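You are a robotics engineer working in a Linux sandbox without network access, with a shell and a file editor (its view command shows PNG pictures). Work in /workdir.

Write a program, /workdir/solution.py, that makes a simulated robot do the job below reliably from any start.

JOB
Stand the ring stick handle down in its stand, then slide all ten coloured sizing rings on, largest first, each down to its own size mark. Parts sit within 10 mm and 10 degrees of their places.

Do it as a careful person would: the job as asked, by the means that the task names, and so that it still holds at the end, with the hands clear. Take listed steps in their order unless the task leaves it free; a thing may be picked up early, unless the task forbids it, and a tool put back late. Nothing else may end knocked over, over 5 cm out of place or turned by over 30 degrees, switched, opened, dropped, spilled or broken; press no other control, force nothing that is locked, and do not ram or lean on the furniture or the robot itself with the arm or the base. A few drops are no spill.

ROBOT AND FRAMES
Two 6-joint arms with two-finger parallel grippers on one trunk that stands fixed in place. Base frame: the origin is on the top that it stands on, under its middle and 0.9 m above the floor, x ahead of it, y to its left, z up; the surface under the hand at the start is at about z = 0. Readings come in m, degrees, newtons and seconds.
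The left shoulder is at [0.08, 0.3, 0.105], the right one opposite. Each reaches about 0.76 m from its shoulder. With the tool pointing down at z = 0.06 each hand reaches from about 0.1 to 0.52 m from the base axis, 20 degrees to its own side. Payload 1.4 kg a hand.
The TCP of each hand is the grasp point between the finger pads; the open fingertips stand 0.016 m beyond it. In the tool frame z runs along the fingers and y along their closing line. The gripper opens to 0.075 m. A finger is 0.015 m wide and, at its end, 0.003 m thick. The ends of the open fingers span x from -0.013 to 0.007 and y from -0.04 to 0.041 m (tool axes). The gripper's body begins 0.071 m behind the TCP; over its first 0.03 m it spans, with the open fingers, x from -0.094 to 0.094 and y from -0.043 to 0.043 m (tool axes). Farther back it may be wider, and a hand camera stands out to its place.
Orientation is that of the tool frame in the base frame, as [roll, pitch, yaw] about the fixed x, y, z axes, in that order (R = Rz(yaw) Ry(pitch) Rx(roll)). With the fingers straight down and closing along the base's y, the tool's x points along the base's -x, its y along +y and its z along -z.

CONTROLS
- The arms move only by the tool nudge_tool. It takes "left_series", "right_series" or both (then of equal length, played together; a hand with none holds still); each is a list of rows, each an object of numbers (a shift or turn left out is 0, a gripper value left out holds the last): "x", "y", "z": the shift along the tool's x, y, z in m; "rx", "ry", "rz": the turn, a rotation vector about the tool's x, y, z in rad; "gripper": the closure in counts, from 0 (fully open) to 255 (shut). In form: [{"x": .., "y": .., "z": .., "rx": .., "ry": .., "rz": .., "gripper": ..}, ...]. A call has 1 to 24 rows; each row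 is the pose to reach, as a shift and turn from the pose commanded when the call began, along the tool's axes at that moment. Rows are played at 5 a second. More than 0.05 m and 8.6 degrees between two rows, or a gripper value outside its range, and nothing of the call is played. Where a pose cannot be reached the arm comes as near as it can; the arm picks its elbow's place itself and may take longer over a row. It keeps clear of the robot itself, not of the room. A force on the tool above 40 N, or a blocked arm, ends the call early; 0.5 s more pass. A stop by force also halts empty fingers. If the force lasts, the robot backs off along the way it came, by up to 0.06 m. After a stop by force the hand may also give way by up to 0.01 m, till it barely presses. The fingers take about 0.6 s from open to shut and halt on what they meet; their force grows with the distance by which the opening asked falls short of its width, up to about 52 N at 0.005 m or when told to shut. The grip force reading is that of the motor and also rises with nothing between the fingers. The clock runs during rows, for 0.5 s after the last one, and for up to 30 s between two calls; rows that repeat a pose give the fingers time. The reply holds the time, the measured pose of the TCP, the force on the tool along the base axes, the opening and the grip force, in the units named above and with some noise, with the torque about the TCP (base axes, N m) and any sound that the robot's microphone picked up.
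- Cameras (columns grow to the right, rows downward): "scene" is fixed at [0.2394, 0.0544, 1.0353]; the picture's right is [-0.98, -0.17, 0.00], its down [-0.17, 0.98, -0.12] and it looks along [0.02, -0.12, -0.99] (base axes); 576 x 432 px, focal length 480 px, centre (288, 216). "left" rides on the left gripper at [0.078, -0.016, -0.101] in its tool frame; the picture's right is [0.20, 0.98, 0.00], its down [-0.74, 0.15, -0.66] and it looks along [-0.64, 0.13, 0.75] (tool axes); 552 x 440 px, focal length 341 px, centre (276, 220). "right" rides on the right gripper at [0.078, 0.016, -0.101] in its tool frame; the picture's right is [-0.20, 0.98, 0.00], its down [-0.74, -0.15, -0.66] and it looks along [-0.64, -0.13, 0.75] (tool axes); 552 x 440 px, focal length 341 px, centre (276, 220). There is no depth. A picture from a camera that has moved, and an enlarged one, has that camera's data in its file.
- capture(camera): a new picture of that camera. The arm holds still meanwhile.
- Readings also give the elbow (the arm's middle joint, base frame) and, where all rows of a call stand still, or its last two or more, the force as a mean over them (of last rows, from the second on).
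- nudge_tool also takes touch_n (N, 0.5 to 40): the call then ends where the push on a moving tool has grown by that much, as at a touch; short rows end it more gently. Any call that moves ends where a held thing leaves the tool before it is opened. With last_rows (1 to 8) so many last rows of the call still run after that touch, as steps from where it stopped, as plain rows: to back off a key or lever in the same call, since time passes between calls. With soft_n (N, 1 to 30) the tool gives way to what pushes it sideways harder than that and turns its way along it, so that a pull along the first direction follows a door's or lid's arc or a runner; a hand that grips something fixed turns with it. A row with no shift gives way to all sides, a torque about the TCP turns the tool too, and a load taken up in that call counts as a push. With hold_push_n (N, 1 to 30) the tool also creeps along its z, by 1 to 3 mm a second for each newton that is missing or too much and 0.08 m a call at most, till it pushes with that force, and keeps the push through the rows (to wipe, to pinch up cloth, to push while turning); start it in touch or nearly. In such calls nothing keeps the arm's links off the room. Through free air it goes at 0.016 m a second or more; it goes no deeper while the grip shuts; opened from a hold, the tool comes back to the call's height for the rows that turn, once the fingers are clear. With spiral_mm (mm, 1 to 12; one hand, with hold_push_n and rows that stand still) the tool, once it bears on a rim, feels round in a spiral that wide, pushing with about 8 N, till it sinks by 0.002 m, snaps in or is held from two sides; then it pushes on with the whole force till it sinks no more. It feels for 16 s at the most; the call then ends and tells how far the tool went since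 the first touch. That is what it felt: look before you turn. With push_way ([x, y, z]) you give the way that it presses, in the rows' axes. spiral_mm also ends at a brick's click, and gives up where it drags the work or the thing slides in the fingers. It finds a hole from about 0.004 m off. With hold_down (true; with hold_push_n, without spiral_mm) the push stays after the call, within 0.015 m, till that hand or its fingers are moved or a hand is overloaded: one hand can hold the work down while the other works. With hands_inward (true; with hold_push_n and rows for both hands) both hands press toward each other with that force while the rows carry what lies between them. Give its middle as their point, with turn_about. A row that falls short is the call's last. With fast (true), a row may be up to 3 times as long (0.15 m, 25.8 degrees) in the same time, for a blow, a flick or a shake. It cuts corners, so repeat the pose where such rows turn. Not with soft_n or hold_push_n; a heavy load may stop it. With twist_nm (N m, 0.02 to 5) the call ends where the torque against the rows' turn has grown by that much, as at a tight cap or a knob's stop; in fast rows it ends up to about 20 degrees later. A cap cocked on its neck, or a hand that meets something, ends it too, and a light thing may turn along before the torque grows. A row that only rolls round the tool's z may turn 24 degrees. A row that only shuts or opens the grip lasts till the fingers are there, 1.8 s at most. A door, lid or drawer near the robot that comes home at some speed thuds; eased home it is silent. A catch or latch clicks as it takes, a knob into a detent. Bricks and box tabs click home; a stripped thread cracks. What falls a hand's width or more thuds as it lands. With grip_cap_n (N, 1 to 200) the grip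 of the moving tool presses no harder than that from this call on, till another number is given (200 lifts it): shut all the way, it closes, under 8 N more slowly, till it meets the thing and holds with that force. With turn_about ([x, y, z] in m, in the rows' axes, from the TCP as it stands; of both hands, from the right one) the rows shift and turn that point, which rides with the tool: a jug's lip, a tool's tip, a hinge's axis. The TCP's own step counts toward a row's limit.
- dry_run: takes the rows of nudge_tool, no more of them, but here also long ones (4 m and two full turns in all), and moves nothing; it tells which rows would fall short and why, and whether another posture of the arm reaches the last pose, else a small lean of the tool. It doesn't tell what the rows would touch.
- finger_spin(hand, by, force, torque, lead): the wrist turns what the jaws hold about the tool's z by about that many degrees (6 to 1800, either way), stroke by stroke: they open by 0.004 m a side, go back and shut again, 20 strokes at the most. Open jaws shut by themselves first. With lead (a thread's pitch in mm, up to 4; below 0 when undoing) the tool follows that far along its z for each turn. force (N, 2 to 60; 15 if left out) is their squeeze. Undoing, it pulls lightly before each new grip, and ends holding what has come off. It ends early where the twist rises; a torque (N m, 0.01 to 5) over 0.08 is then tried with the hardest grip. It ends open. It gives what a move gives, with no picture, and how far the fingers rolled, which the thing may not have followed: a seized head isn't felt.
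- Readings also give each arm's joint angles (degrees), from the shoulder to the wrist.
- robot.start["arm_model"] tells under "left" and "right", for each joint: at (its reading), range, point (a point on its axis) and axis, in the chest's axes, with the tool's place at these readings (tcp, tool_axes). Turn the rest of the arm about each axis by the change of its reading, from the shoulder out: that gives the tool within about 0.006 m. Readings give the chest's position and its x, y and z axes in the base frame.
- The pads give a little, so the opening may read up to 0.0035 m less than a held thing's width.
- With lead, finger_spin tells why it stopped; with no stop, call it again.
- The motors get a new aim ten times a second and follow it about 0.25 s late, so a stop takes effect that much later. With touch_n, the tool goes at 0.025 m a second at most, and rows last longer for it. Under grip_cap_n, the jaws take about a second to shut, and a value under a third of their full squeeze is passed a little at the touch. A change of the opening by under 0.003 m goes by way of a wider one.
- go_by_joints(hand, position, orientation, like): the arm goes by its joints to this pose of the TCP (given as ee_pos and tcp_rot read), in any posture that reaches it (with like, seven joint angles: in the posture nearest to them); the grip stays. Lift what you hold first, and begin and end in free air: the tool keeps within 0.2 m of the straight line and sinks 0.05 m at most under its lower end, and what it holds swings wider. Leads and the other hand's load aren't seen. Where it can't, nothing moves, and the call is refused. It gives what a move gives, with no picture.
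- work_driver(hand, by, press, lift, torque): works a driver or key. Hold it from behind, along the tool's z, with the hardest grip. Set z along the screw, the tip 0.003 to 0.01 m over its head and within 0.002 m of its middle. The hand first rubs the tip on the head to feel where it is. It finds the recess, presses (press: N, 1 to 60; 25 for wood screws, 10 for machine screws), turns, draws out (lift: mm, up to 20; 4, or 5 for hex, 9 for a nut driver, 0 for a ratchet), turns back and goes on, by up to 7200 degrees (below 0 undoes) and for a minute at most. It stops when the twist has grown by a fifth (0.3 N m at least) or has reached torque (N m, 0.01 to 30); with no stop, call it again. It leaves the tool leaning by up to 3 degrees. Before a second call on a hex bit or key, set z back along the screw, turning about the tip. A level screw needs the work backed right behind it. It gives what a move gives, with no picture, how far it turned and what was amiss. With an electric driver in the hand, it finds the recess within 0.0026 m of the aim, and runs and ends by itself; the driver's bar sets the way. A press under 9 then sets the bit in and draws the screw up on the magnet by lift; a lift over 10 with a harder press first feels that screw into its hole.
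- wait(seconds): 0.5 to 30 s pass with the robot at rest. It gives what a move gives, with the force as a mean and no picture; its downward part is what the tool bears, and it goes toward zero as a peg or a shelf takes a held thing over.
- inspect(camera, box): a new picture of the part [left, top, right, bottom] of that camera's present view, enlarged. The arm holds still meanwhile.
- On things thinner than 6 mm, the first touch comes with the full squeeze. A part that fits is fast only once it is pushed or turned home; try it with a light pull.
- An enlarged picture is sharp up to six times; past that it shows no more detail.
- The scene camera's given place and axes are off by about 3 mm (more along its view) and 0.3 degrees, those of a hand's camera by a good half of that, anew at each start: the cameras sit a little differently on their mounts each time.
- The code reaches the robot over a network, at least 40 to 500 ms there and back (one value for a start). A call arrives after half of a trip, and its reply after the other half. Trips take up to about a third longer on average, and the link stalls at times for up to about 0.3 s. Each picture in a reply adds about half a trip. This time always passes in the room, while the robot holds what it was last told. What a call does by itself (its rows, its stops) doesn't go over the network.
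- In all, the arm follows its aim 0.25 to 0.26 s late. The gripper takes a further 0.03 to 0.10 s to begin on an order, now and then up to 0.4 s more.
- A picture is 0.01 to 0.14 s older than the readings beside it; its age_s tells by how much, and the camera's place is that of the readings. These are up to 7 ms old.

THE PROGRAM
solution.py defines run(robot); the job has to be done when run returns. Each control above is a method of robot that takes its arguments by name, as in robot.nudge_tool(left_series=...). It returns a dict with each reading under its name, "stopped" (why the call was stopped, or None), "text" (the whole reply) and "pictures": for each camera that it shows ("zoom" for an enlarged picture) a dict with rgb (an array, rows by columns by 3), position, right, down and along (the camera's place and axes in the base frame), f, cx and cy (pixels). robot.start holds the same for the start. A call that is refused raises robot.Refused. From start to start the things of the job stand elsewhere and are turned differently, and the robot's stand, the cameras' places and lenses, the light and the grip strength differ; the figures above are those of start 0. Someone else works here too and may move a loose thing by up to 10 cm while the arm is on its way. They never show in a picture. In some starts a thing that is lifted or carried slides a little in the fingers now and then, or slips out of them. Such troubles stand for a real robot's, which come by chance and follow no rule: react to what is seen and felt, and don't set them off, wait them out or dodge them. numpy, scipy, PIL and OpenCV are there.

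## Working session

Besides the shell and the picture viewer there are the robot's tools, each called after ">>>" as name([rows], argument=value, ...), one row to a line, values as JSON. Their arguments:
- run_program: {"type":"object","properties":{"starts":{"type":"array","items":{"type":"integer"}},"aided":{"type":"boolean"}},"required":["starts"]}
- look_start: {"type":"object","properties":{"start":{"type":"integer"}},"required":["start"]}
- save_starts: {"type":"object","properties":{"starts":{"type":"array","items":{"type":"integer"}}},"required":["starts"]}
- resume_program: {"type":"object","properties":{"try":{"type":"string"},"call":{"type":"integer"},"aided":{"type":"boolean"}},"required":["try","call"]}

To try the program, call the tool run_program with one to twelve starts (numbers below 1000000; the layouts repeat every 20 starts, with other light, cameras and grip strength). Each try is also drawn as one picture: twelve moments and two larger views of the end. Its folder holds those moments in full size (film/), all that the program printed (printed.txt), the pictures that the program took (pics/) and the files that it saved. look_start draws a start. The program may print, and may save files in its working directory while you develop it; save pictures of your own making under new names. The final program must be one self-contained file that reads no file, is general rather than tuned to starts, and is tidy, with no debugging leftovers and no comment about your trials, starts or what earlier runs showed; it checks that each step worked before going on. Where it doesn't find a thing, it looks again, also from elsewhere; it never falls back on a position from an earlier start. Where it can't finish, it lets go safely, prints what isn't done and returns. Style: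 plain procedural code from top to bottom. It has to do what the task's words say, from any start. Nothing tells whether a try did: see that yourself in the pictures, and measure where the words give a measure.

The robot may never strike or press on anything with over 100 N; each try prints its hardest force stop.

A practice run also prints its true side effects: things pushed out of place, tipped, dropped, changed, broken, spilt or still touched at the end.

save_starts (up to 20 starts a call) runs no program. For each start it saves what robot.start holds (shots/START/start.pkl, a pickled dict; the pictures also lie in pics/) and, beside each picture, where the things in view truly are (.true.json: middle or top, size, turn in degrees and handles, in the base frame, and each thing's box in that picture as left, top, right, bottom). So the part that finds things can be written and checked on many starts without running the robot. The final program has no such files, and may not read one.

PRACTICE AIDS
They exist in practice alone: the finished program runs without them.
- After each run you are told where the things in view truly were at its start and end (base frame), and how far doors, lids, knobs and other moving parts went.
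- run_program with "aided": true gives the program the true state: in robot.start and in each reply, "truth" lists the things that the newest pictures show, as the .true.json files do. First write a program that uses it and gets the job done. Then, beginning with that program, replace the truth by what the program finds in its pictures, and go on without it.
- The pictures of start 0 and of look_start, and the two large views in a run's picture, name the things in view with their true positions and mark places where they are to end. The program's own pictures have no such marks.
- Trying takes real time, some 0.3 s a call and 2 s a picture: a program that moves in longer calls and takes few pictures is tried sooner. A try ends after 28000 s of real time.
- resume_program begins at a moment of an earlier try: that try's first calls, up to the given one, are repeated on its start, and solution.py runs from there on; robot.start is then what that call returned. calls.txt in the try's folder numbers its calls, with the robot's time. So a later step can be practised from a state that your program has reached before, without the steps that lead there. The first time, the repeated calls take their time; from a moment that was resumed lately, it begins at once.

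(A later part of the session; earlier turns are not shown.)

```bash
cd /workdir && sh build.sh && wc lib.py && grep -c '# DEBUG' lib.py && cat src/p1_base.py src/p2_vision.py
```

```text
  2022  12705 100362 lib.py
38
"""Stand the ring stick in its stand and slide the ten sizing rings on, largest first."""
import sys  # DEBUG
import warnings
from copy import copy
from functools import partial
from itertools import islice, product
from operator import itemgetter
from types import SimpleNamespace

import cv2
import numpy as np
from scipy.ndimage import map_coordinates
from scipy.optimize import least_squares
from scipy.spatial import cKDTree
from scipy.spatial.transform import Rotation

UP = np.array([0.0, 0.0, 1.0])

# The colour key on the size boards: ring colour -> ring size, largest first.
SIZES = {"blue": 13, "orange": 12, "green": 11, "pink": 10, "black": 9,
         "red": 8, "white": 7, "purple": 6, "yellow": 5, "teal": 4}
# Hue, spread of hue, and the saturations over which a pixel comes to count as that colour.
HUES = {"blue": (226, 16, 0.2, 0.45), "orange": (22, 8, 0.58, 0.72), "green": (118, 28, 0.2, 0.4),
        "pink": (345, 17, 0.15, 0.3), "red": (2, 10, 0.5, 0.68), "purple": (276, 22, 0.2, 0.45),
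        "yellow": (48, 6, 0.6, 0.74), "teal": (176, 18, 0.25, 0.45)}
# A thing seen from above counts as found from the first score on, and is beyond doubt from the second.
FOUND, SURE = 0.25, 0.36
# So many points of an outline are judged together as one stretch of edge.
STRETCH = 8
RING_HALF = 0.004
RING_WALL = 0.0018
BOARD_TOP = 0.006
BOARD_LABELS = (("black", "blue", "purple", "green", "teal"), ("white", "orange", "yellow", "red", "pink"))
STICK_LENGTH = 0.29
TIP_RADIUS = 0.00568
TAPER = 0.03
STICK_WEIGHT = 3.5
STICK_BALANCE = 0.178
STICK_OPENING = 0.042
COLLAR = 0.22
HANDLE_RADIUS = 0.0125
HOLE_RADIUS = 0.0145
NECK_RADIUS = 0.021
STAND_TOP = 0.06
STAND_RADIUS = 0.045
HOLE_DEPTH = 0.048
TIP_HEIGHT = STAND_TOP - HOLE_DEPTH + STICK_LENGTH
BENCH = (0.05, 0.75, -0.85, 0.85)


# ---------------------------------------------------------------- geometry

def unit(v):
    return v / np.linalg.norm(v, axis=-1, keepdims=True)


def ramp(x, low, high):
    return np.clip((x - low) / (high - low), 0, 1)


def rot(axis, degrees):
    c, s = np.cos(np.radians(degrees)), np.sin(np.radians(degrees))
    if axis == "x":
        return np.array([[1, 0, 0], [0, c, -s], [0, s, c]])
    if axis == "y":
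        return np.array([[c, 0, s], [0, 1, 0], [-s, 0, c]])
    return np.array([[c, -s, 0], [s, c, 0], [0, 0, 1]])


def turn(vector):
    return cv2.Rodrigues(np.asarray(vector, float))[0]


def angle_between(a, b):
    return np.degrees(np.arccos(np.clip(unit(a) @ unit(b), -1, 1)))


def onto(start, end):
    """The least turn that takes one direction into another."""
    return Rotation.align_vectors(end, start)[0].as_matrix()


def across(axis):
    """Two unit vectors at right angles to the axis and to each other."""
    first = unit(np.cross(axis, np.eye(3)[np.argmin(abs(axis))]))
    return first, np.cross(axis, first)


def circle(axis, count=48):
    first, second = across(axis)
    angles = np.linspace(0, 2 * np.pi, count, endpoint=False)[:, None]
    return np.cos(angles) * first + np.sin(angles) * second


def inner_radius(name):
    return (11.63 + 0.8128 * SIZES[name]) / 2000


def outer_radius(name):
    return inner_radius(name) + RING_WALL


def stick_radius(from_tip):
    return np.minimum(TIP_RADIUS + TAPER * from_tip, HANDLE_RADIUS)


def mark_depth(name):
    """Distance from the stick's tip to this ring's size mark."""
    return (inner_radius(name) - TIP_RADIUS) / TAPER


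def tip_over(stand):
    return stand + (TIP_HEIGHT - STAND_TOP) * UP


def meeting(points, ways):
    """The place that is nearest to some lines, each given by a point and a direction."""
    flat = [np.eye(3) - np.outer(unit(way), unit(way)) for way in ways]
    return np.linalg.solve(sum(flat), sum(m @ point for m, point in zip(flat, points)))


def beyond_box(over):
    """How far points lie outside a solid, from how far they lie beyond each of its faces; below zero inside it."""
    return np.minimum(over.max(-1), 0) + np.linalg.norm(np.maximum(over, 0), axis=-1)


def gap_to_post(points, top, radius):
    return beyond_box(np.column_stack([np.linalg.norm((points - top)[:, :2], axis=1) - radius, points[:, 2] - top[2]]))


def gap_to_segment(points, start, end):
    share = np.clip((points - start) @ (end - start) / ((end - start) @ (end - start)), 0, 1)
    return np.linalg.norm(points - start - share[..., None] * (end - start), axis=-1)


# ---------------------------------------------------------------- the arms

DOWN = np.diag([-1.0, 1.0, -1.0])
LIMITS = np.array([[-148, 173], [-88, 118], [16, 175], [-88, 88], [10, 170], [-118, 118]], float)
UPPER_ARM = 0.264
FOREARM = np.array([0.245, 0.0, 0.06])
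WRIST_LINK = 0.074
WRIST = np.array([-0.044, 0.0, -0.1663])
# For each joint in degrees: how far it trails its command and its play; for each N m of load, how much
# farther it trails, the give of its motor, which the readings show, and of its gear, which they don't.
FRICTION = np.array([0.5, 0.3, 0.25, 0.8, 0.8, 0.85])
PLAY = np.array([0.1, 0.0, 0.0, 0.0, 0.0, 0.0])
DRAG = np.array([0.0, 0.137, 0.137, 0.12, 0.12, 0.12])
SOFTNESS = np.array([0.72, 0.72, 0.72, 5.7, 5.7, 5.7])
FLEX = np.array([0.0, 0.05, 0.15, 0.24, 1.2, 0.5])
SHOULDER, ELBOW = 1, 2
PARKED = np.array([-85.0, -25, 95, 75, 90, 0])
HOME = np.array([0.0, 25, 75, 80, 90, 0])
OPENING = 0.075
PAD_CORNER = np.array([0.0065, 0.0, 0.016])
# Balls that cover the gripper's body: x, y and z in the tool frame, and the radius.
BODY_BALLS = np.array([[x, y, -0.074, 0.025] for x in (-0.078, -0.044, -0.01) for y in (-0.026, 0.026)])
FINGER_BALLS = np.array([[0, 0.001, 0.008, 0.008], [-0.007, 0.003, -0.01, 0.014], [-0.014, 0.008, -0.035, 0.021],
                         [-0.045, 0.01, -0.05, 0.016]])


def make_arm(hand, side):
    along = unit(np.array([-0.6428, 0.1333 * side, 0.7544]))
    right = unit(np.cross(along, UP))
    return SimpleNamespace(hand=hand, side=side, root=np.array([0.06, 0.3 * side, 0.105]),
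                           base=np.eye(3), offsets=np.zeros(6), flex=FLEX, slack=np.zeros(6),
                           trim=np.zeros((2, 6)), urge=np.zeros((2, 6)), weight=0.0,
                           mount=np.array([0.0778, -0.0161 * side, -0.1012]),
                           lens=np.column_stack([right, np.cross(along, right), along]),
                           reading=np.zeros(6), command=np.zeros(6), width=OPENING, load=np.zeros((0, 4)))


def links(arm, q):
    """Shoulder, elbow, both wrist points, the TCP and the tool's axes for six joint angles."""
    axes = arm.base @ rot("z", -arm.side * q[0])
    shoulder = arm.root + 0.02 * axes[:, 0]
    axes = axes @ rot("y", q[1])
    elbow = shoulder + UPPER_ARM * axes[:, 2]
    axes = axes @ rot("y", q[2] - 90)
    knuckle = elbow + axes @ FOREARM
    axes = axes @ rot("y", q[3] - 90)
    wrist = knuckle - WRIST_LINK * axes[:, 2]
    axes = axes @ rot("x", arm.side * (q[4] - 90)) @ rot("z", arm.side * q[5]) @ DOWN
    return shoulder, elbow, knuckle, wrist, wrist - axes @ WRIST, axes


def forward(arm, q):
    return links(arm, q)[4:]


def inverse(arm, tcp, axes):
    """Joint angles for a pose of the tool with the elbow up, or None where it is too far."""
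    wrist = (tcp + axes @ WRIST - arm.root) @ arm.base
    yaw = np.degrees(np.arctan2(wrist[1], wrist[0]))
    m = rot("z", -yaw) @ arm.base.T @ axes @ DOWN
    pitch = np.arctan2(m[0, 2], m[2, 2])
    swing = -np.degrees(np.arcsin(np.clip(m[1, 2], -1, 1)))
    roll = np.degrees(np.arctan2(m[1, 0], m[1, 1]))
    out = np.hypot(wrist[0], wrist[1]) - 0.02 + WRIST_LINK * np.sin(pitch)
    rise = wrist[2] + WRIST_LINK * np.cos(pitch)
    fore = np.hypot(FOREARM[0], FOREARM[2])
    cosine = (out ** 2 + rise ** 2 - UPPER_ARM ** 2 - fore ** 2) / (2 * UPPER_ARM * fore)
    if abs(cosine) > 1:
        return None
    bend = np.arccos(cosine)
    shoulder = np.degrees(np.arctan2(out, rise) - np.arctan2(fore * np.sin(bend), UPPER_ARM + fore * cosine))
    elbow = np.degrees(bend + np.arctan2(FOREARM[2], FOREARM[0]))
    return np.array([-arm.side * yaw, shoulder, elbow, np.degrees(pitch) + 180 - shoulder - elbow,
                     90 + arm.side * swing, arm.side * roll])


def joint_margin(arm, *postures):
    """Degrees to the nearest joint limit, or to where the wrist comes over the arm's own foot."""
    if any(q is None for q in postures):
        return -99.0
    motors = np.array(postures) - arm.offsets
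    upper, fore, hand = np.radians(np.cumsum(motors[:, 1:4], 1)).T
    out = UPPER_ARM * np.sin(upper) + FOREARM[0] * np.sin(fore) - FOREARM[2] * np.cos(fore) + WRIST_LINK * np.sin(hand)
    return min((motors - LIMITS[:, 0]).min(), (LIMITS[:, 1] - motors).min(), 400 * (out.min() - 0.03))


def leaning(heading, tilt):
    """Tool axes with the fingers swung forward from straight down; they close level."""
    return rot("z", heading) @ rot("y", -tilt) @ DOWN


def bearing_from(arm, point):
    d = point - arm.root
    return np.degrees(np.arctan2(d[1], d[0]))


def weight_torque(arm, q, own=1.0):
    """About how hard the weight of the arm and of what it holds turns each joint, in N m."""
    shoulder, elbow, knuckle, wrist, tcp, axes = links(arm, q)
    pitch = arm.base @ rot("z", -arm.side * q[0])[:, 1]
    swing = arm.side * axes @ DOWN @ rot("z", -arm.side * q[5])[:, 0]
    hinges = np.array([UP, pitch, pitch, pitch, swing, -arm.side * axes[:, 2]])
    middles = np.array([(shoulder + elbow) / 2, (elbow + knuckle) / 2, wrist, wrist + 0.06 * axes[:, 2], tcp])
    borne = np.triu(np.ones((5, 5)))[[0, 0, 1, 2, 3, 3]] * [11.8 * own, 8.8 * own, 8.0 * own, 5.9 * own, arm.weight]
    moments = borne @ middles - borne.sum(1)[:, None] * [shoulder, shoulder, elbow, knuckle, wrist, wrist]
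    return moments[:, 0] * hinges[:, 1] - moments[:, 1] * hinges[:, 0]


def friction(arm, q):
    return FRICTION + DRAG * abs(weight_torque(arm, q))


def angles(arm):
    """Where the joints truly stand, going by the motors' readings and the arm's calibration."""
    q = arm.reading + arm.offsets + arm.slack
    return q + arm.flex * weight_torque(arm, q)


def camera_pose(arm, q):
    tcp, axes = forward(arm, q)
    right, down, along = (axes @ arm.lens).T
    return {"position": tcp + axes @ arm.mount, "right": right, "down": down, "along": along}


def arm_balls(arm, q):
    """Centres and radii of balls that cover an arm from its elbow on, and what it holds."""
    _, elbow, knuckle, wrist, tcp, axes = links(arm, q)
    crook = elbow + rot("z", -arm.side * q[0]) @ rot("y", q[1] + q[2] - 90) @ [0.06, 0, 0.06]
    finger = FINGER_BALLS + [0, arm.width / 2, 0, 0]
    camera = [[0.089, -0.018 * arm.side, -0.111, 0.018], [0.045, -0.01 * arm.side, -0.115, 0.02]]
    tool = np.vstack([BODY_BALLS, finger, finger * [1, -1, 1, 1], camera, arm.load])
    motor = wrist + 0.1 * (knuckle - wrist) + 0.065 * axes @ DOWN @ rot("z", -arm.side * q[5])[:, 0]
    limbs = np.vstack([elbow, np.linspace(crook, knuckle, 5), wrist, wrist + 0.045 * axes[:, 2], motor])
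    return np.vstack([tcp + tool[:, :3] @ axes.T, limbs]), np.concatenate([tool[:, 3], [0.048] * len(limbs)])


# ---------------------------------------------------------------- pictures

def project(pic, points):
    """Column and row, as array indices, at which points show in a picture."""
    d = np.asarray(points) - pic["position"]
    depth = np.maximum(d @ pic["along"], 1e-3)
    return np.stack([pic["cx"] + pic["f"] * (d @ pic["right"]) / depth,
                     pic["cy"] + pic["f"] * (d @ pic["down"]) / depth], -1) - 0.5


def scale_at(pic, point):
    """Pixels for each metre across the view at a point."""
    return pic["f"] / max((point - pic["position"]) @ pic["along"], 0.05)


def ray(pic, pixel):
    pixel = np.asarray(pixel, float) + 0.5
    return unit(pic["along"] * pic["f"] + (pixel[..., :1] - pic["cx"]) * pic["right"]
                + (pixel[..., 1:] - pic["cy"]) * pic["down"])


def at_height(pic, point, z):
    """The point at height z that shows in the same pixel as the given one."""
    d = point - pic["position"]
    return pic["position"] + d * (z - pic["position"][2]) / d[2]


def on_plane(pic, pixel, point, normal):
    """Where the sight line of a pixel meets the plane through a point."""
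    way = ray(pic, pixel)
    return pic["position"] + way * ((point - pic["position"]) @ normal) / (way @ normal)


def in_view(pic, points, border=0):
    pixels = project(pic, points)
    return ((pixels >= border) & (pixels <= np.array(pic["rgb"].shape[1::-1]) - 1 - border)).all(-1)


def to_hsv(rgb):
    return np.moveaxis(cv2.cvtColor(rgb, cv2.COLOR_RGB2HSV), -1, 0)


def wood_colour(rgb):
    """Median colour of the bench top in a picture, or None where little of it shows."""
    small = np.ascontiguousarray(rgb[::4, ::4], np.float32) / 255
    hue, sat, value = to_hsv(small)
    wood = (hue > 27) & (hue < 55) & (sat > 0.3) & (sat < 0.65) & (value > 0.45) & (value < 0.93)
    return np.median(small[wood], 0) if wood.mean() > 0.05 else None


def balanced(pic, gain=1.0):
    return dict(pic, rgb=pic["rgb"].astype(np.float32) * (np.asarray(gain, np.float32) / 255))


def evened(pic):
    """A picture with its brightness set by the bench top."""
    wood = wood_colour(pic["rgb"])
    return balanced(pic, 1.0 if wood is None else 0.8 / wood[0])


def likeness(hsv, name):
    """How much each pixel looks like the named colour, from 0 to 1."""
    hue, sat, value = hsv
    if name == "white":
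        return ramp(sat, 0.33, 0.18) * ramp(value, 0.55, 0.75)
    if name == "black":
        return ramp(value, 0.4, 0.22) * ramp(sat * value, 0.16, 0.08)
    middle, spread, pale, full = HUES[name]
    off = np.square(((hue - middle + 180) % 360 - 180) / spread)
    like = np.exp(-0.5 * np.minimum(off * off, 30)) * ramp(sat, pale, full) * ramp(value, 0.06, 0.16)
    return like * ramp(sat, 0.72, 0.58) if name == "pink" else like


def top_view(pic, box, z, step):
    """The picture laid out on the plane at height z; rows run along x and columns along y."""
    x, y = np.meshgrid(np.arange(box[0], box[1], step), np.arange(box[2], box[3], step), indexing="ij")
    pixels = project(pic, np.dstack([x, y, np.full_like(x, z)])).astype(np.float32)
    seen = cv2.remap(np.ones(pic["rgb"].shape[:2], np.uint8), pixels, None, cv2.INTER_NEAREST) > 0
    return cv2.remap(pic["rgb"], pixels, None, cv2.INTER_LINEAR, borderMode=cv2.BORDER_REPLICATE), seen


def box_around(point, half):
    return point[0] - half, point[0] + half, point[1] - half, point[1] + half


def peak(score):
    """Row and column of the highest score, to a part of a pixel, and that score."""
    row, column = np.unravel_index(np.argmax(score[1:-1, 1:-1]), score[1:-1, 1:-1].shape)
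    near = score[row:row + 3, column:column + 3]
    shift = [np.clip(0.5 * (a - c) / min(a - 2 * b + c, -1e-9), -0.5, 0.5) for a, b, c in (near[:, 1], near[1])]
    return np.array([row + 1, column + 1]) + shift, float(near[1, 1])


def edge_directions(rgb):
< truncated lines 369-540 >
...step = 0.002
    hsv = to_hsv(top_view(pic, BENCH, BOARD_TOP, step)[0])
    grey = cv2.filter2D(ramp(hsv[1], 0.25, 0.15) * ramp(hsv[2], 0.25, 0.35), -1, band(11, 16)[0])
    boards = []
    for labels in BOARD_LABELS:
        spots = {}
        for index, name in enumerate(labels[1:], 1):
            place = peak(cv2.filter2D(likeness(hsv, name), -1, band(0, 9)[0]) * ramp(grey, 0.1, 0.35))[0]
            spots[index] = np.array([*(np.array(BENCH[::2]) + place * step), BOARD_TOP])
        pairs = [(a, b) for a in spots for b in spots
                 if a < b and abs(np.linalg.norm(spots[a] - spots[b]) - 0.05 * (b - a)) < 0.008]
        if len(pairs) >= 2:
            axis = unit(sum(spots[b] - spots[a] for a, b in pairs))
            third = np.mean([spots[i] - 0.05 * (i - 2) * axis for pair in pairs for i in pair], 0)
            boards.append(SimpleNamespace(middle=third + 0.0235 * np.cross(UP, axis), axis=axis,
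                                          labels=[third + 0.05 * (i - 2) * axis for i in range(5)]))
    return boards


def beyond_boards(boards, points):
    """How far points lie outside the nearest board; below zero they are over one."""
    gap = np.ones(points.shape[:-1])
    for board in boards:
        over = abs((points - board.middle) @ np.transpose([board.axis, np.cross(UP, board.axis)])) - [0.132, 0.038]
        gap = np.minimum(gap, beyond_box(over))
    return gap


def find_clutter(pic, boards, known):
    """The spots of the bench where something lies other than the boards and the known things."""
    step = 0.004
    rgb, seen = top_view(dict(pic, rgb=cv2.blur(pic["rgb"], (5, 5))), BENCH, BOARD_TOP, step)
    hue, sat, value = hsv = to_hsv(rgb)
    usual = np.median(hsv[:, seen & (hue > 27) & (hue < 55)], 1)
    covered = seen & ((abs(hue - usual[0]) > 8) | (abs(sat - usual[1]) > 0.2) | (value < 0.55 * usual[2]))
    spots = np.pad(np.argwhere(covered) * step + BENCH[::2], ((0, 0), (0, 1)))
    for start, end, radius in known:
        spots = spots[gap_to_segment(spots, start, end) > radius]
    return spots[beyond_boards(boards, spots) > 0.01]


def resting_place(pic, boards, top):
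    """Middle of a ring seen from above, which lies on the bench, on a board or across its edge."""
    raised = ramp(beyond_boards(boards, top), 0.011, 0.001) * BOARD_TOP
    return at_height(pic, top, 2 * RING_HALF + raised) - RING_HALF * UP


def ring_outline(pic, name, centre, axis):
    """A ring's outer outline and the near rim of its bore, as pixels."""
    near = np.sign((pic["position"] - centre) @ axis) * RING_HALF * axis
    skin = np.vstack([centre + end + outer_radius(name) * circle(axis) for end in (near, -near)])
    outline = cv2.convexHull(project(pic, skin).astype(np.float32))[:, 0]
    return outline, project(pic, centre + near + (inner_radius(name) + 0.0002) * circle(axis))


def match_ring(pic, name, centre, reach, axis=UP):
    """The pixel within reach of the expected one where the ring's painted shape fits best, and a score."""
    expected = project(pic, centre)
    outline, bore = ring_outline(pic, name, centre, axis)
    half = int(1.2 * abs(outline - expected).max() + 2)
    left, top = np.maximum(expected - reach - half, 0).astype(int)
    right, bottom = np.maximum(expected + reach + half + 2, 0).astype(int)
    crop = pic["rgb"][top:bottom, left:right]
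    if min(crop.shape[:2]) < 2 * half + 4:
        return expected, 0.0
    mask = np.zeros((8 * half + 4,) * 2, np.uint8)
    for shape, value in ((outline, 255), (bore, 0)):
        cv2.fillConvexPoly(mask, np.int32(((shape - expected + half + 0.5) * 4 - 0.5) * 16), value, 8, 4)
    mask = cv2.resize(mask, None, fx=0.25, fy=0.25, interpolation=cv2.INTER_AREA).astype(np.float32) / 255
    like = likeness(to_hsv(np.ascontiguousarray(crop)), name).astype(np.float32)
    scores = cv2.matchTemplate(like, mask / mask.sum() - (1 - mask) / (1 - mask).sum(), cv2.TM_CCORR)
    place, score = peak(scores)
    return place[::-1] + (left + half, top + half), score if score >= scores.max() else 0.0


def match_label(pic, patch, point, reach):
    """The pixel at which a label, cut from the view from above, shows in this picture, and a score."""
    step = 0.001
    box = box_around(point, len(patch) * step / 2 + reach)
    rgb, seen = top_view(pic, box, BOARD_TOP, step)
    scores = cv2.matchTemplate(rgb, patch, cv2.TM_CCOEFF_NORMED)
    whole = cv2.matchTemplate(seen.astype(np.float32), np.ones(patch.shape[:2], np.float32), cv2.TM_CCORR)
    place, score = peak(scores)
    if whole[tuple(np.round(place).astype(int))] < 0.9 * patch[..., 0].size or score < scores.max():
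        score = 0.0
    return project(pic, point + [*(place * step - reach), 0]), score


def arc(pic, centre, axis, radius, first, last, count):
    """Points of a circle between two bearings, in degrees from the side that faces the camera."""
    toward = unit(np.cross(axis, np.cross(pic["position"] - centre, axis)))
    bearings = np.radians(np.linspace(first, last, count))[:, None]
    return centre + radius * (np.cos(bearings) * toward + np.sin(bearings) * np.cross(axis, toward))


def flanks(pic, ends, radii, count):
    """The two straight edges that a cone shows between two points of its axis."""
    axis = unit(ends[1] - ends[0])
    bearing = np.degrees(np.arccos(min(radii[0] / np.linalg.norm(np.cross(pic["position"] - ends[0], axis)), 1)))
    corners = [arc(pic, end, axis, radius, -bearing, bearing, 2) for end, radius in zip(ends, radii)]
    return list(np.linspace(*corners, count, axis=1))


def ring_lines(pic, centre, axis, name):
    """The edges that a ring shows from the side: both flanks, the far rim, the near rim and the bore."""
    axis, radius = axis * np.sign((pic["position"] - centre) @ axis), outer_radius(name)
    near, far = centre + RING_HALF * axis, centre - RING_HALF * axis
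    return [*flanks(pic, (centre - 0.0035 * axis, centre + 0.0035 * axis), (radius, radius), 24),
            arc(pic, far, axis, radius - 0.0002, -80, 80, 48), arc(pic, near, axis, radius - 0.0003, 110, 250, 40),
            arc(pic, near, axis, inner_radius(name) + 0.0001, 0, 355, 64)]


def gripped_ring_lines(pic, centre, axis, name):
    """The edges that a ring shows past the finger that holds it: both flanks and the far rim."""
    return ring_lines(pic, centre, axis, name)[:3]


def worn_ring_lines(pic, centre, axis, name):
    """The edges that a ring on the stick shows: both flanks and the near side of both rims."""
    rims = [arc(pic, centre + end * axis, axis, outer_radius(name) - 0.0003, -80, 80, 40) for end in (-RING_HALF, RING_HALF)]
    return ring_lines(pic, centre, axis, name)[:2] + rims


def tip_lines(pic, tip, axis):
    """The edges that the stick's upper end shows from the side and a little above: flanks, rim and centre hole."""
    depths = np.array([0.001, 0.018])
    return [*flanks(pic, tip - depths[:, None] * axis, stick_radius(depths), 48),
            arc(pic, tip, axis, 0.0051, 95, 265, 32), arc(pic, tip, axis, 0.0025, 0, 349, 32)]


def handle_lines(pic, end, axis, side):
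    """The edges that the handle shows past the finger on one side: its end, a flank and both sides of its collar."""
    places = end - np.array([[0.001], [STICK_LENGTH - COLLAR - 0.002], [STICK_LENGTH - COLLAR + 0.002]]) * axis
    flank = flanks(pic, places[:2], (HANDLE_RADIUS, HANDLE_RADIUS), 64)[side > 0]
    return [flank, *(arc(pic, place, -axis, HANDLE_RADIUS, -55 * side, 85 * side, 48) for place in places)]


def mouth_lines(pic, hole, axis, side):
    """The edges that the top of the stand shows past the finger on one side: its inner and its outer rim."""
    return [arc(pic, hole, axis, HOLE_RADIUS, -35 * side, 105 * side, 48),
            arc(pic, hole, axis, NECK_RADIUS, -25 * side, 115 * side, 72)]


def handle_side_lines(pic, end, axis):
    """The edges that the handle shows from the side: both flanks and the near side of its end."""
    places = end - np.array([[0.002], [0.025]]) * axis
    return [*flanks(pic, places, (HANDLE_RADIUS, HANDLE_RADIUS), 64), arc(pic, end, axis, HANDLE_RADIUS - 0.001, -80, 80, 48)]


def neck_lines(pic, hole, axis):
    """The edges that the stand's neck shows from the side and a little above: flanks, far rim and hole."""
    places = hole - np.array([[0.002], [0.02]]) * axis
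    return [*flanks(pic, places, (NECK_RADIUS, NECK_RADIUS), 48), arc(pic, hole, axis, NECK_RADIUS - 0.001, 95, 265, 64),
            arc(pic, hole, axis, HOLE_RADIUS, -100, 100, 48)]


def traced(pic, lines):
    """The pixels of some lines, and the direction across the line at each."""
    pixels = [project(pic, line) for line in lines]
    tangents = np.vstack([np.gradient(each, axis=0) for each in pixels]) + 1e-9
    return np.vstack(pixels), unit(tangents)[:, ::-1] * [1, -1]


def sharp_detail(rgb):
    """The picture without its grain and without soft shading, such as the gloss on steel; colours count double."""
    soft = cv2.GaussianBlur(rgb, (0, 0), 2.5)
    detail = (cv2.GaussianBlur(rgb, (0, 0), 0.8) - soft) / (soft.mean(2, keepdims=True) + 0.15)
    return 2 * detail - detail.mean(2, keepdims=True)


def wall_likeness(rgb, name):
    """How much each pixel of a close-up looks like the wall of the named ring, or like the stick's bare steel."""
    _, sat, value = hsv = to_hsv(rgb)
    if name not in ("white", "steel"):
        return np.float32(likeness(hsv, name))
    slopes = np.linalg.norm(np.dstack(np.gradient(sharp_detail(rgb), axis=(0, 1))), axis=2)
    palest = 0.28 if name == "white" else 0.55
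    return np.float32(ramp(sat, palest + 0.14, palest) * ramp(value, 0.12, 0.28) * ramp(slopes, 0.04, 0.015))


def wall_pixels(pic, name, centre, axis):
    """Pixels spread over the near wall of the named ring, or over the bare steel under the stick's tip."""
    radius, heights = (TIP_RADIUS, (-0.013, -0.002)) if name == "steel" else (outer_radius(name), (-0.003, 0.003))
    return project(pic, np.vstack([arc(pic, centre + height * axis, axis, radius, -55, 55, 14)
                                   for height in np.linspace(*heights, 9)]))


def paint_share(pic, name, centre, axis):
    """How much of the wall of a ring, seen from the side, has the named colour."""
    return map_coordinates(wall_likeness(pic["rgb"], name), wall_pixels(pic, name, centre, axis).T[::-1], order=1).mean()


def edge_scores(pic, detail, lines, scale, half):
    """For each shift of some lines by up to so many pixels, the share of their length that then lies on edges."""
    window = partial(cv2.getRectSubPix, detail, (2 * half + 7).tolist())
    pixels, normals = traced(pic, lines)
    crowd = np.exp(-np.minimum(np.square((pixels[:, None] - pixels) / (0.0005 * scale)).sum(2), 30)).sum(1)
    lengths = (1 / crowd).reshape(-1, STRETCH).sum(1)
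    steps = np.array([window(tuple(pixel + normal)) - window(tuple(pixel - normal))
                      for pixel, normal in zip(pixels, normals)])
    contrasts = np.linalg.norm(steps.reshape(-1, STRETCH, *steps.shape[1:]).mean(1), axis=-1)
    crests = [contrast / (cv2.dilate(contrast, np.ones((7, 7))) + 0.02) for contrast in contrasts]
    return np.average(crests, 0, lengths)[3:-3, 3:-3], lengths.sum()


def seek_outline(pic, shape, centre, axes, reach, wall=None):
    """The place and the one of these axes that put a shape's lines on edges, and a score.

    The reach is how far to search across the view: one number, or one along the rows and one along the columns.
    Of two places that fit, the one wins whose wall looks as it should and which is nearer to the expected one.
    """
    scale = scale_at(pic, centre)
    shrink = min(4000 / scale, 1)
    shrunk = partial(cv2.resize, dsize=None, fx=shrink, fy=shrink, interpolation=cv2.INTER_AREA)
    small = dict(pic, **{key: shrink * pic[key] for key in ("f", "cx", "cy")})
    detail, like = sharp_detail(shrunk(pic["rgb"])), wall and shrunk(wall_likeness(pic["rgb"], wall))
    half, tries = np.int32(np.ones(2) * reach * scale * shrink) + 1, []
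    straying = np.square(np.mgrid[-half[1]:half[1] + 1, -half[0]:half[0] + 1] / (0.025 * scale * shrink)).sum(0)
    for axis in axes:
        scores, length = edge_scores(small, detail, shape(small, centre, axis), scale * shrink, half)
        merit = scores - straying
        if wall:
            shares = np.mean([cv2.getRectSubPix(like, (2 * half + 1).tolist(), tuple(pixel))
                              for pixel in wall_pixels(small, wall, centre, axis)], 0)
            merit += (1.0 if wall in ("white", "steel") else 0.5) * (shares - 0.8)
        place, best = peak(merit)
        seen = on_plane(small, project(small, centre) + place[::-1] - half, centre, centre - pic["position"])
        tries.append(((best - 0.35) * length, seen, axis, scores[tuple(np.round(place).astype(int))]))
    return max(tries, key=itemgetter(0))[1:]


def fit_outline(pic, shape, centre, axes, reach, lean=0.05, wall=None):
    """The place and axis of a shape whose size is known, and a score."""
    centre, axis, _ = seek_outline(pic, shape, centre, axes, reach, wall)
    scale = scale_at(pic, centre)
    detail, leans = sharp_detail(pic["rgb"]), lean * np.array(across(axis))

    def placed(unknowns):
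        return centre + 0.004 * unknowns[:3], unit(axis + unknowns[3:] @ leans)

    def misfit(unknowns, found, normals, weights):
        off = np.sum((project(pic, np.vstack(shape(pic, *placed(unknowns)))) - found) * normals, 1) * weights
        return np.concatenate([np.sign(off) * np.sqrt(np.log1p(off ** 2)), unknowns])

    unknowns = np.zeros(5)
    for span in np.maximum(np.array([0.0008, 0.0006, 0.0005, 0.0005]) * scale, 4):
        pixels, normals = traced(pic, shape(pic, *placed(unknowns)))
        steps = np.arange(-span, span, 0.25)
        shades = cv2.remap(detail, np.float32(pixels[:, None] + steps[:, None] * normals[:, None]), None, cv2.INTER_CUBIC)
        shades = shades.reshape(-1, STRETCH, len(steps), 3).mean(1)
        contrast, steps = np.linalg.norm(shades[:, 8:] - shades[:, :-8], axis=2), steps[4:-4]
        nearest = np.repeat(steps[np.argmax(contrast * (1 - 0.7 * (steps / span) ** 2), 1)], STRETCH)
        sure = np.repeat(ramp(contrast.max(1), 0.008, 0.035), STRETCH)
        unknowns = least_squares(misfit, unknowns, args=(pixels + nearest[:, None] * normals, normals, 5 * sure / span),
                                 max_nfev=8).x
    centre, axis = placed(unknowns)
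    return centre, axis, seek_outline(pic, shape, centre, [axis], 0)[2]


def halfway_in_depth(pic, seen, expected):
    """A size in a picture tells the distance only roughly, so it is met halfway by the expected one."""
    return on_plane(pic, project(pic, seen), (seen + expected) / 2, pic["along"])


def crossing(pic, point, other_pic, other_point):
    """The point on one camera's sight line that, seen from above, lies on the other camera's too."""
    return on_plane(pic, project(pic, point), other_point, np.cross(other_point - other_pic["position"], UP))
```

```bash
cd /workdir && sed -n 365,545p lib.py
```

```text
def edge_directions(rgb):
    """Direction of the edge at each pixel as a doubled angle, nearly free of its contrast."""
    rgb = cv2.GaussianBlur(rgb, (0, 0), 0.6)
    down, right = cv2.Scharr(rgb, -1, 0, 1) / 32, cv2.Scharr(rgb, -1, 1, 0) / 32
    dd, rr, dr = (np.einsum("ijk,ijk->ij", a, b) for a, b in ((down, down), (right, right), (down, right)))
    total = dd + rr + 0.035 ** 2
    return (dd - rr) / total, 2 * dr / total


def band(low, high):
    """A ring-shaped kernel between two radii in pixels, and the bearing of each of its pixels."""
    reach = int(high) + 2
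    rows, columns = np.mgrid[-reach:reach + 1, -reach:reach + 1]
    radius = np.hypot(rows, columns)
    weight = ramp(radius, low - 0.5, low + 0.5) * ramp(radius, high + 0.5, high - 0.5)
    return weight / weight.sum(), np.arctan2(columns, rows)


def roundness(edges, low, high):
    weight, bearing = band(low, high)
    return (cv2.filter2D(edges[0], -1, weight * np.cos(2 * bearing))
            + cv2.filter2D(edges[1], -1, weight * np.sin(2 * bearing)))


def polar(image, centre, radii, count=64):
    """The image sampled round a centre: one row for each bearing, one column for each radius."""
    bearings = np.linspace(0, 2 * np.pi, count, endpoint=False)[:, None]
    places = [centre[0] + radii * np.cos(bearings), centre[1] + radii * np.sin(bearings)]
    return map_coordinates(image, places, order=1, mode="nearest"), bearings


def ring_evidence(edges, like, centre, low, high):
    """Near 1 where an edge runs all the way round the centre and the band has the colour."""
    radii = np.arange(low - 1.5, high + 2, 0.5)
    (first, bearings), (second, _) = polar(edges[0], centre, radii), polar(edges[1], centre, radii)
    strength = np.hypot(first, second) + 1e-6
    aligned = np.maximum(first * np.cos(2 * bearings) + second * np.sin(2 * bearings), 0) / strength
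    closed = np.sort(strength * aligned ** 4, axis=1)[:, -4:].mean()
    on = np.sort(polar(like, centre, radii)[0], axis=1)[:, -3:].mean()
    inside = polar(like, centre, np.arange(2, low - 4))[0].mean()
    outside = polar(like, centre, np.arange(high + 5, high + 9))[0].mean()
    return closed ** 2 * ramp(on - 0.75 * max(inside, outside), 0, 0.7) ** 0.5


def find_rings(pic, box, names, step=0.0006):
    """The best place and its score for each named ring lying in the box, seen from above."""
    rgb, seen = top_view(pic, box, 2 * RING_HALF, step)
    edges, hsv = edge_directions(rgb), to_hsv(rgb)
    candidates = []
    for name in names:
        low, high = inner_radius(name) / step, outer_radius(name) / step
        like = likeness(hsv, name)
        colour = np.sqrt(np.maximum(cv2.filter2D(like, -1, band(low, high + 1)[0]), 0))
        rough = np.maximum(roundness(edges, low - 1, high + 1), 0) ** 2 * colour * seen
        for _ in range(12):
            place = peak(rough)[0]
            cv2.circle(rough, (int(place[1]), int(place[0])), int(high), 0, -1)
            point = np.array([box[0] + place[0] * step, box[2] + place[1] * step, 2 * RING_HALF])
            on_bench = ramp((polar(hsv[2], place, np.array([0.026 / step]))[0] > 0.33).mean(), 0.35, 0.6)
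            candidates.append((ring_evidence(edges, like, place, low, high) * on_bench, name, point))
    # Shadows and highlights make any ring a little black or white, so those two choose last.
    found = {}
    for score, name, point in sorted(candidates, key=lambda c: -c[0] * (1 if c[1] in HUES else 0.6)):
        if name not in found and all(np.linalg.norm(point - other) > 0.012 for other, _ in found.values()):
            found[name] = point, score
    return found


def find_ring_on_rim(pic, name):
    """Middle, axis and score of the named ring where it stands on its rim and shows from above as a short bar."""
    step, radius = 0.001, outer_radius(name)
    rgb, seen = top_view(pic, BENCH, 1.8 * radius, step)
    hsv = to_hsv(rgb)
    like = np.float32(likeness(hsv, name))
    on_bench = ramp(cv2.filter2D(np.float32(seen & (hsv[2] > 0.33)), -1, band(20, 26)[0]), 0.6, 0.85) * seen
    grid, fits = np.dstack(np.mgrid[-38:39, -38:39]) * step, []
    for axis in circle(UP, 36)[:18]:
        along, aside = abs(grid @ axis[:2]), abs(grid @ np.cross(UP, axis)[:2])
        beyond = np.maximum(along - RING_HALF, aside - radius)
        bar, frame = beyond < -0.0005, ramp(beyond, 0, 0.006) * (beyond < 0.018)
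        place, score = peak(cv2.filter2D(like, -1, (bar - frame) / bar.sum()) * on_bench)
        fits.append((np.array([*(np.array(BENCH[::2]) + place * step), radius]), axis, score))
    return max(fits, key=itemgetter(2))


def find_stand(pic, box):
    """The middle of the stand's mouth and a score."""
    step = 0.002
    rgb, seen = top_view(pic, box, 0.005, step)
    slate = ramp(rgb[..., 2] / (rgb[..., 0] + 0.01), 0.9, 1.1) * ramp(rgb.max(2), 0.6, 0.45) * seen
    radius = STAND_RADIUS / step
    place, score = peak(cv2.filter2D(slate, -1, band(0.5 * radius, radius - 1)[0])
                        - cv2.filter2D(slate, -1, band(radius + 1, radius + 5)[0]))
    foot = np.array([box[0] + place[0] * step, box[2] + place[1] * step])
    step, box = 0.0005, box_around(foot, 0.04)
    edges = edge_directions(2 * top_view(pic, box, STAND_TOP, step)[0])
    mouth = roundness(edges, 0.013 / step, 0.015 / step) + 0.5 * roundness(edges, 0.019 / step, 0.021 / step)
    place, sharp = peak(mouth[60:-60, 60:-60])
    return np.array([*(np.array(box[::2]) + (place + 60) * step), STAND_TOP]), min(score, sharp)


def find_tip(pic, near, reach):
    """The tip of the standing stick, seen from above with its dark centre hole, and a score."""
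    step, box = 0.00025, box_around(near, reach + 0.007)
    rgb = top_view(pic, box, TIP_HEIGHT, step)[0]
    edges, shade = edge_directions(2 * rgb), np.log(rgb.mean(2) + 0.05)
    hole = cv2.filter2D(shade, -1, band(12, 18)[0]) - cv2.filter2D(shade, -1, band(0, 8)[0])
    scores = (roundness(edges, 9, 11) + roundness(edges, 21, 23)) / 2 * ramp(hole, 0, 0.3)
    place, score = peak(scores[26:-26, 26:-26])
    return np.array([*(np.array(box[::2]) + (place + 26) * step), TIP_HEIGHT]), score


def strip(pic, tip, axis, along, aside):
    """The picture sampled along a stick's axis (rows) and across it as the camera sees it (columns)."""
    sideways = unit(np.cross(axis, tip - pic["position"]))
    points = tip + along[:, None, None] * axis + aside[..., None] * sideways
    pixels = project(pic, points).astype(np.float32)
    return cv2.remap(pic["rgb"], pixels, None, cv2.INTER_LINEAR, borderMode=cv2.BORDER_REPLICATE), sideways


def refine_lying_stick(pic, tip, axis):
    """Fit the stick's two long edges and its black collar; the axis runs from tip to handle."""
    along, aside = np.arange(0.03, 0.27, 0.002), np.arange(-0.03, 0.0301, 0.0005)
    rgb, sideways = strip(pic, tip, axis, along, aside)
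    rgb = cv2.blur(rgb, (1, 3))
    edge = np.minimum(np.linalg.norm(np.gradient(rgb, axis=1), axis=2), 0.06) / 0.06
    edge *= ramp(to_hsv(rgb)[1], 0.25, 0.45)
    shifts = np.arange(-0.012, 0.0121, 0.0004)
    share = along / STICK_LENGTH
    middle = shifts[:, None, None] * (1 - share) + shifts[None, :, None] * share
    rows = np.broadcast_to(np.arange(len(along)), middle.shape)
    fit = sum(map_coordinates(edge, [rows, (middle + s * stick_radius(along) + 0.03) / 0.0005], order=1).mean(2)
              for s in (-1, 1)) / 2
    place, straight = peak(fit)
    first, last = shifts[0] + place * 0.0004
    ends = [at_height(pic, end + shift * sideways, end[2])
            for end, shift in ((tip, first), (tip + STICK_LENGTH * axis, last))]
    tip, axis = ends[0], unit(ends[1] - ends[0])
    along = np.arange(COLLAR - 0.04, COLLAR + 0.04, 0.0005)
    value = strip(pic, tip + 0.011 * UP, axis, along, np.arange(-0.005, 0.0051, 0.001))[0].mean((1, 2))
    value = np.convolve(value, np.ones(5) / 5, "same")
    dip = np.minimum(value[:-24], value[24:]) - value[12:-12]
    return tip + (along[12 + np.argmax(dip)] - COLLAR) * axis, axis, straight * ramp(dip.max(), 0.05, 0.3)


def find_lying_stick(pic, box):
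    """Tip, axis and score of the stick where it lies on the bench."""
    step = 0.002
    rgb, seen = top_view(pic, box, 0.015, step)
    _, sat, value = to_hsv(cv2.blur(rgb, (3, 3)))
    steel = ramp(sat, 0.45, 0.25) * ramp(value, 0.35, 0.5) * seen
    rows, columns = np.mgrid[-76:77, -76:77] * step
    rough = []
    for heading in np.radians(np.arange(0, 180, 3)):
        along = rows * np.cos(heading) + columns * np.sin(heading)
        aside = columns * np.cos(heading) - rows * np.sin(heading)
        lanes = [(abs(along) < 0.145) & (abs(aside - offset) < 0.004) for offset in (0, -0.018, 0.018)]
        on, left, right = (cv2.filter2D(steel, -1, lane / lane.sum(), borderType=cv2.BORDER_CONSTANT)
                           for lane in lanes)
        place, score = peak(on - np.maximum(left, right))
        rough.append((score, heading, np.array(box[::2]) + place * step))
    fits = []
    for score, heading, middle in sorted(rough, key=lambda r: -r[0])[:3]:
        for way in (-1, 1):
            axis = unit(np.array([way * np.cos(heading), way * np.sin(heading), 0.029]))
            tip, axis, fine = refine_lying_stick(pic, np.array([*middle, 0.01]) - axis * STICK_LENGTH / 2, axis)
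            fits.append((tip, axis, fine * ramp(score, 0.1, 0.5)))
    return max(fits, key=itemgetter(2))


def find_boards(pic):
    """Middle and long axis of each size board, and the middles of its labels."""
    step = 0.002
    hsv = to_hsv(top_view(pic, BENCH, BOARD_TOP, step)[0])
    grey = cv2.filter2D(ramp(hsv[1], 0.25, 0.15) * ramp(hsv[2], 0.25, 0.35), -1, band(11, 16)[0])
    boards = []
    for labels in BOARD_LABELS:
        spots = {}
        for index, name in enumerate(labels[1:], 1):
            place = peak(cv2.filter2D(likeness(hsv, name), -1, band(0, 9)[0]) * ramp(grey, 0.1, 0.35))[0]
            spots[index] = np.array([*(np.array(BENCH[::2]) + place * step), BOARD_TOP])
```

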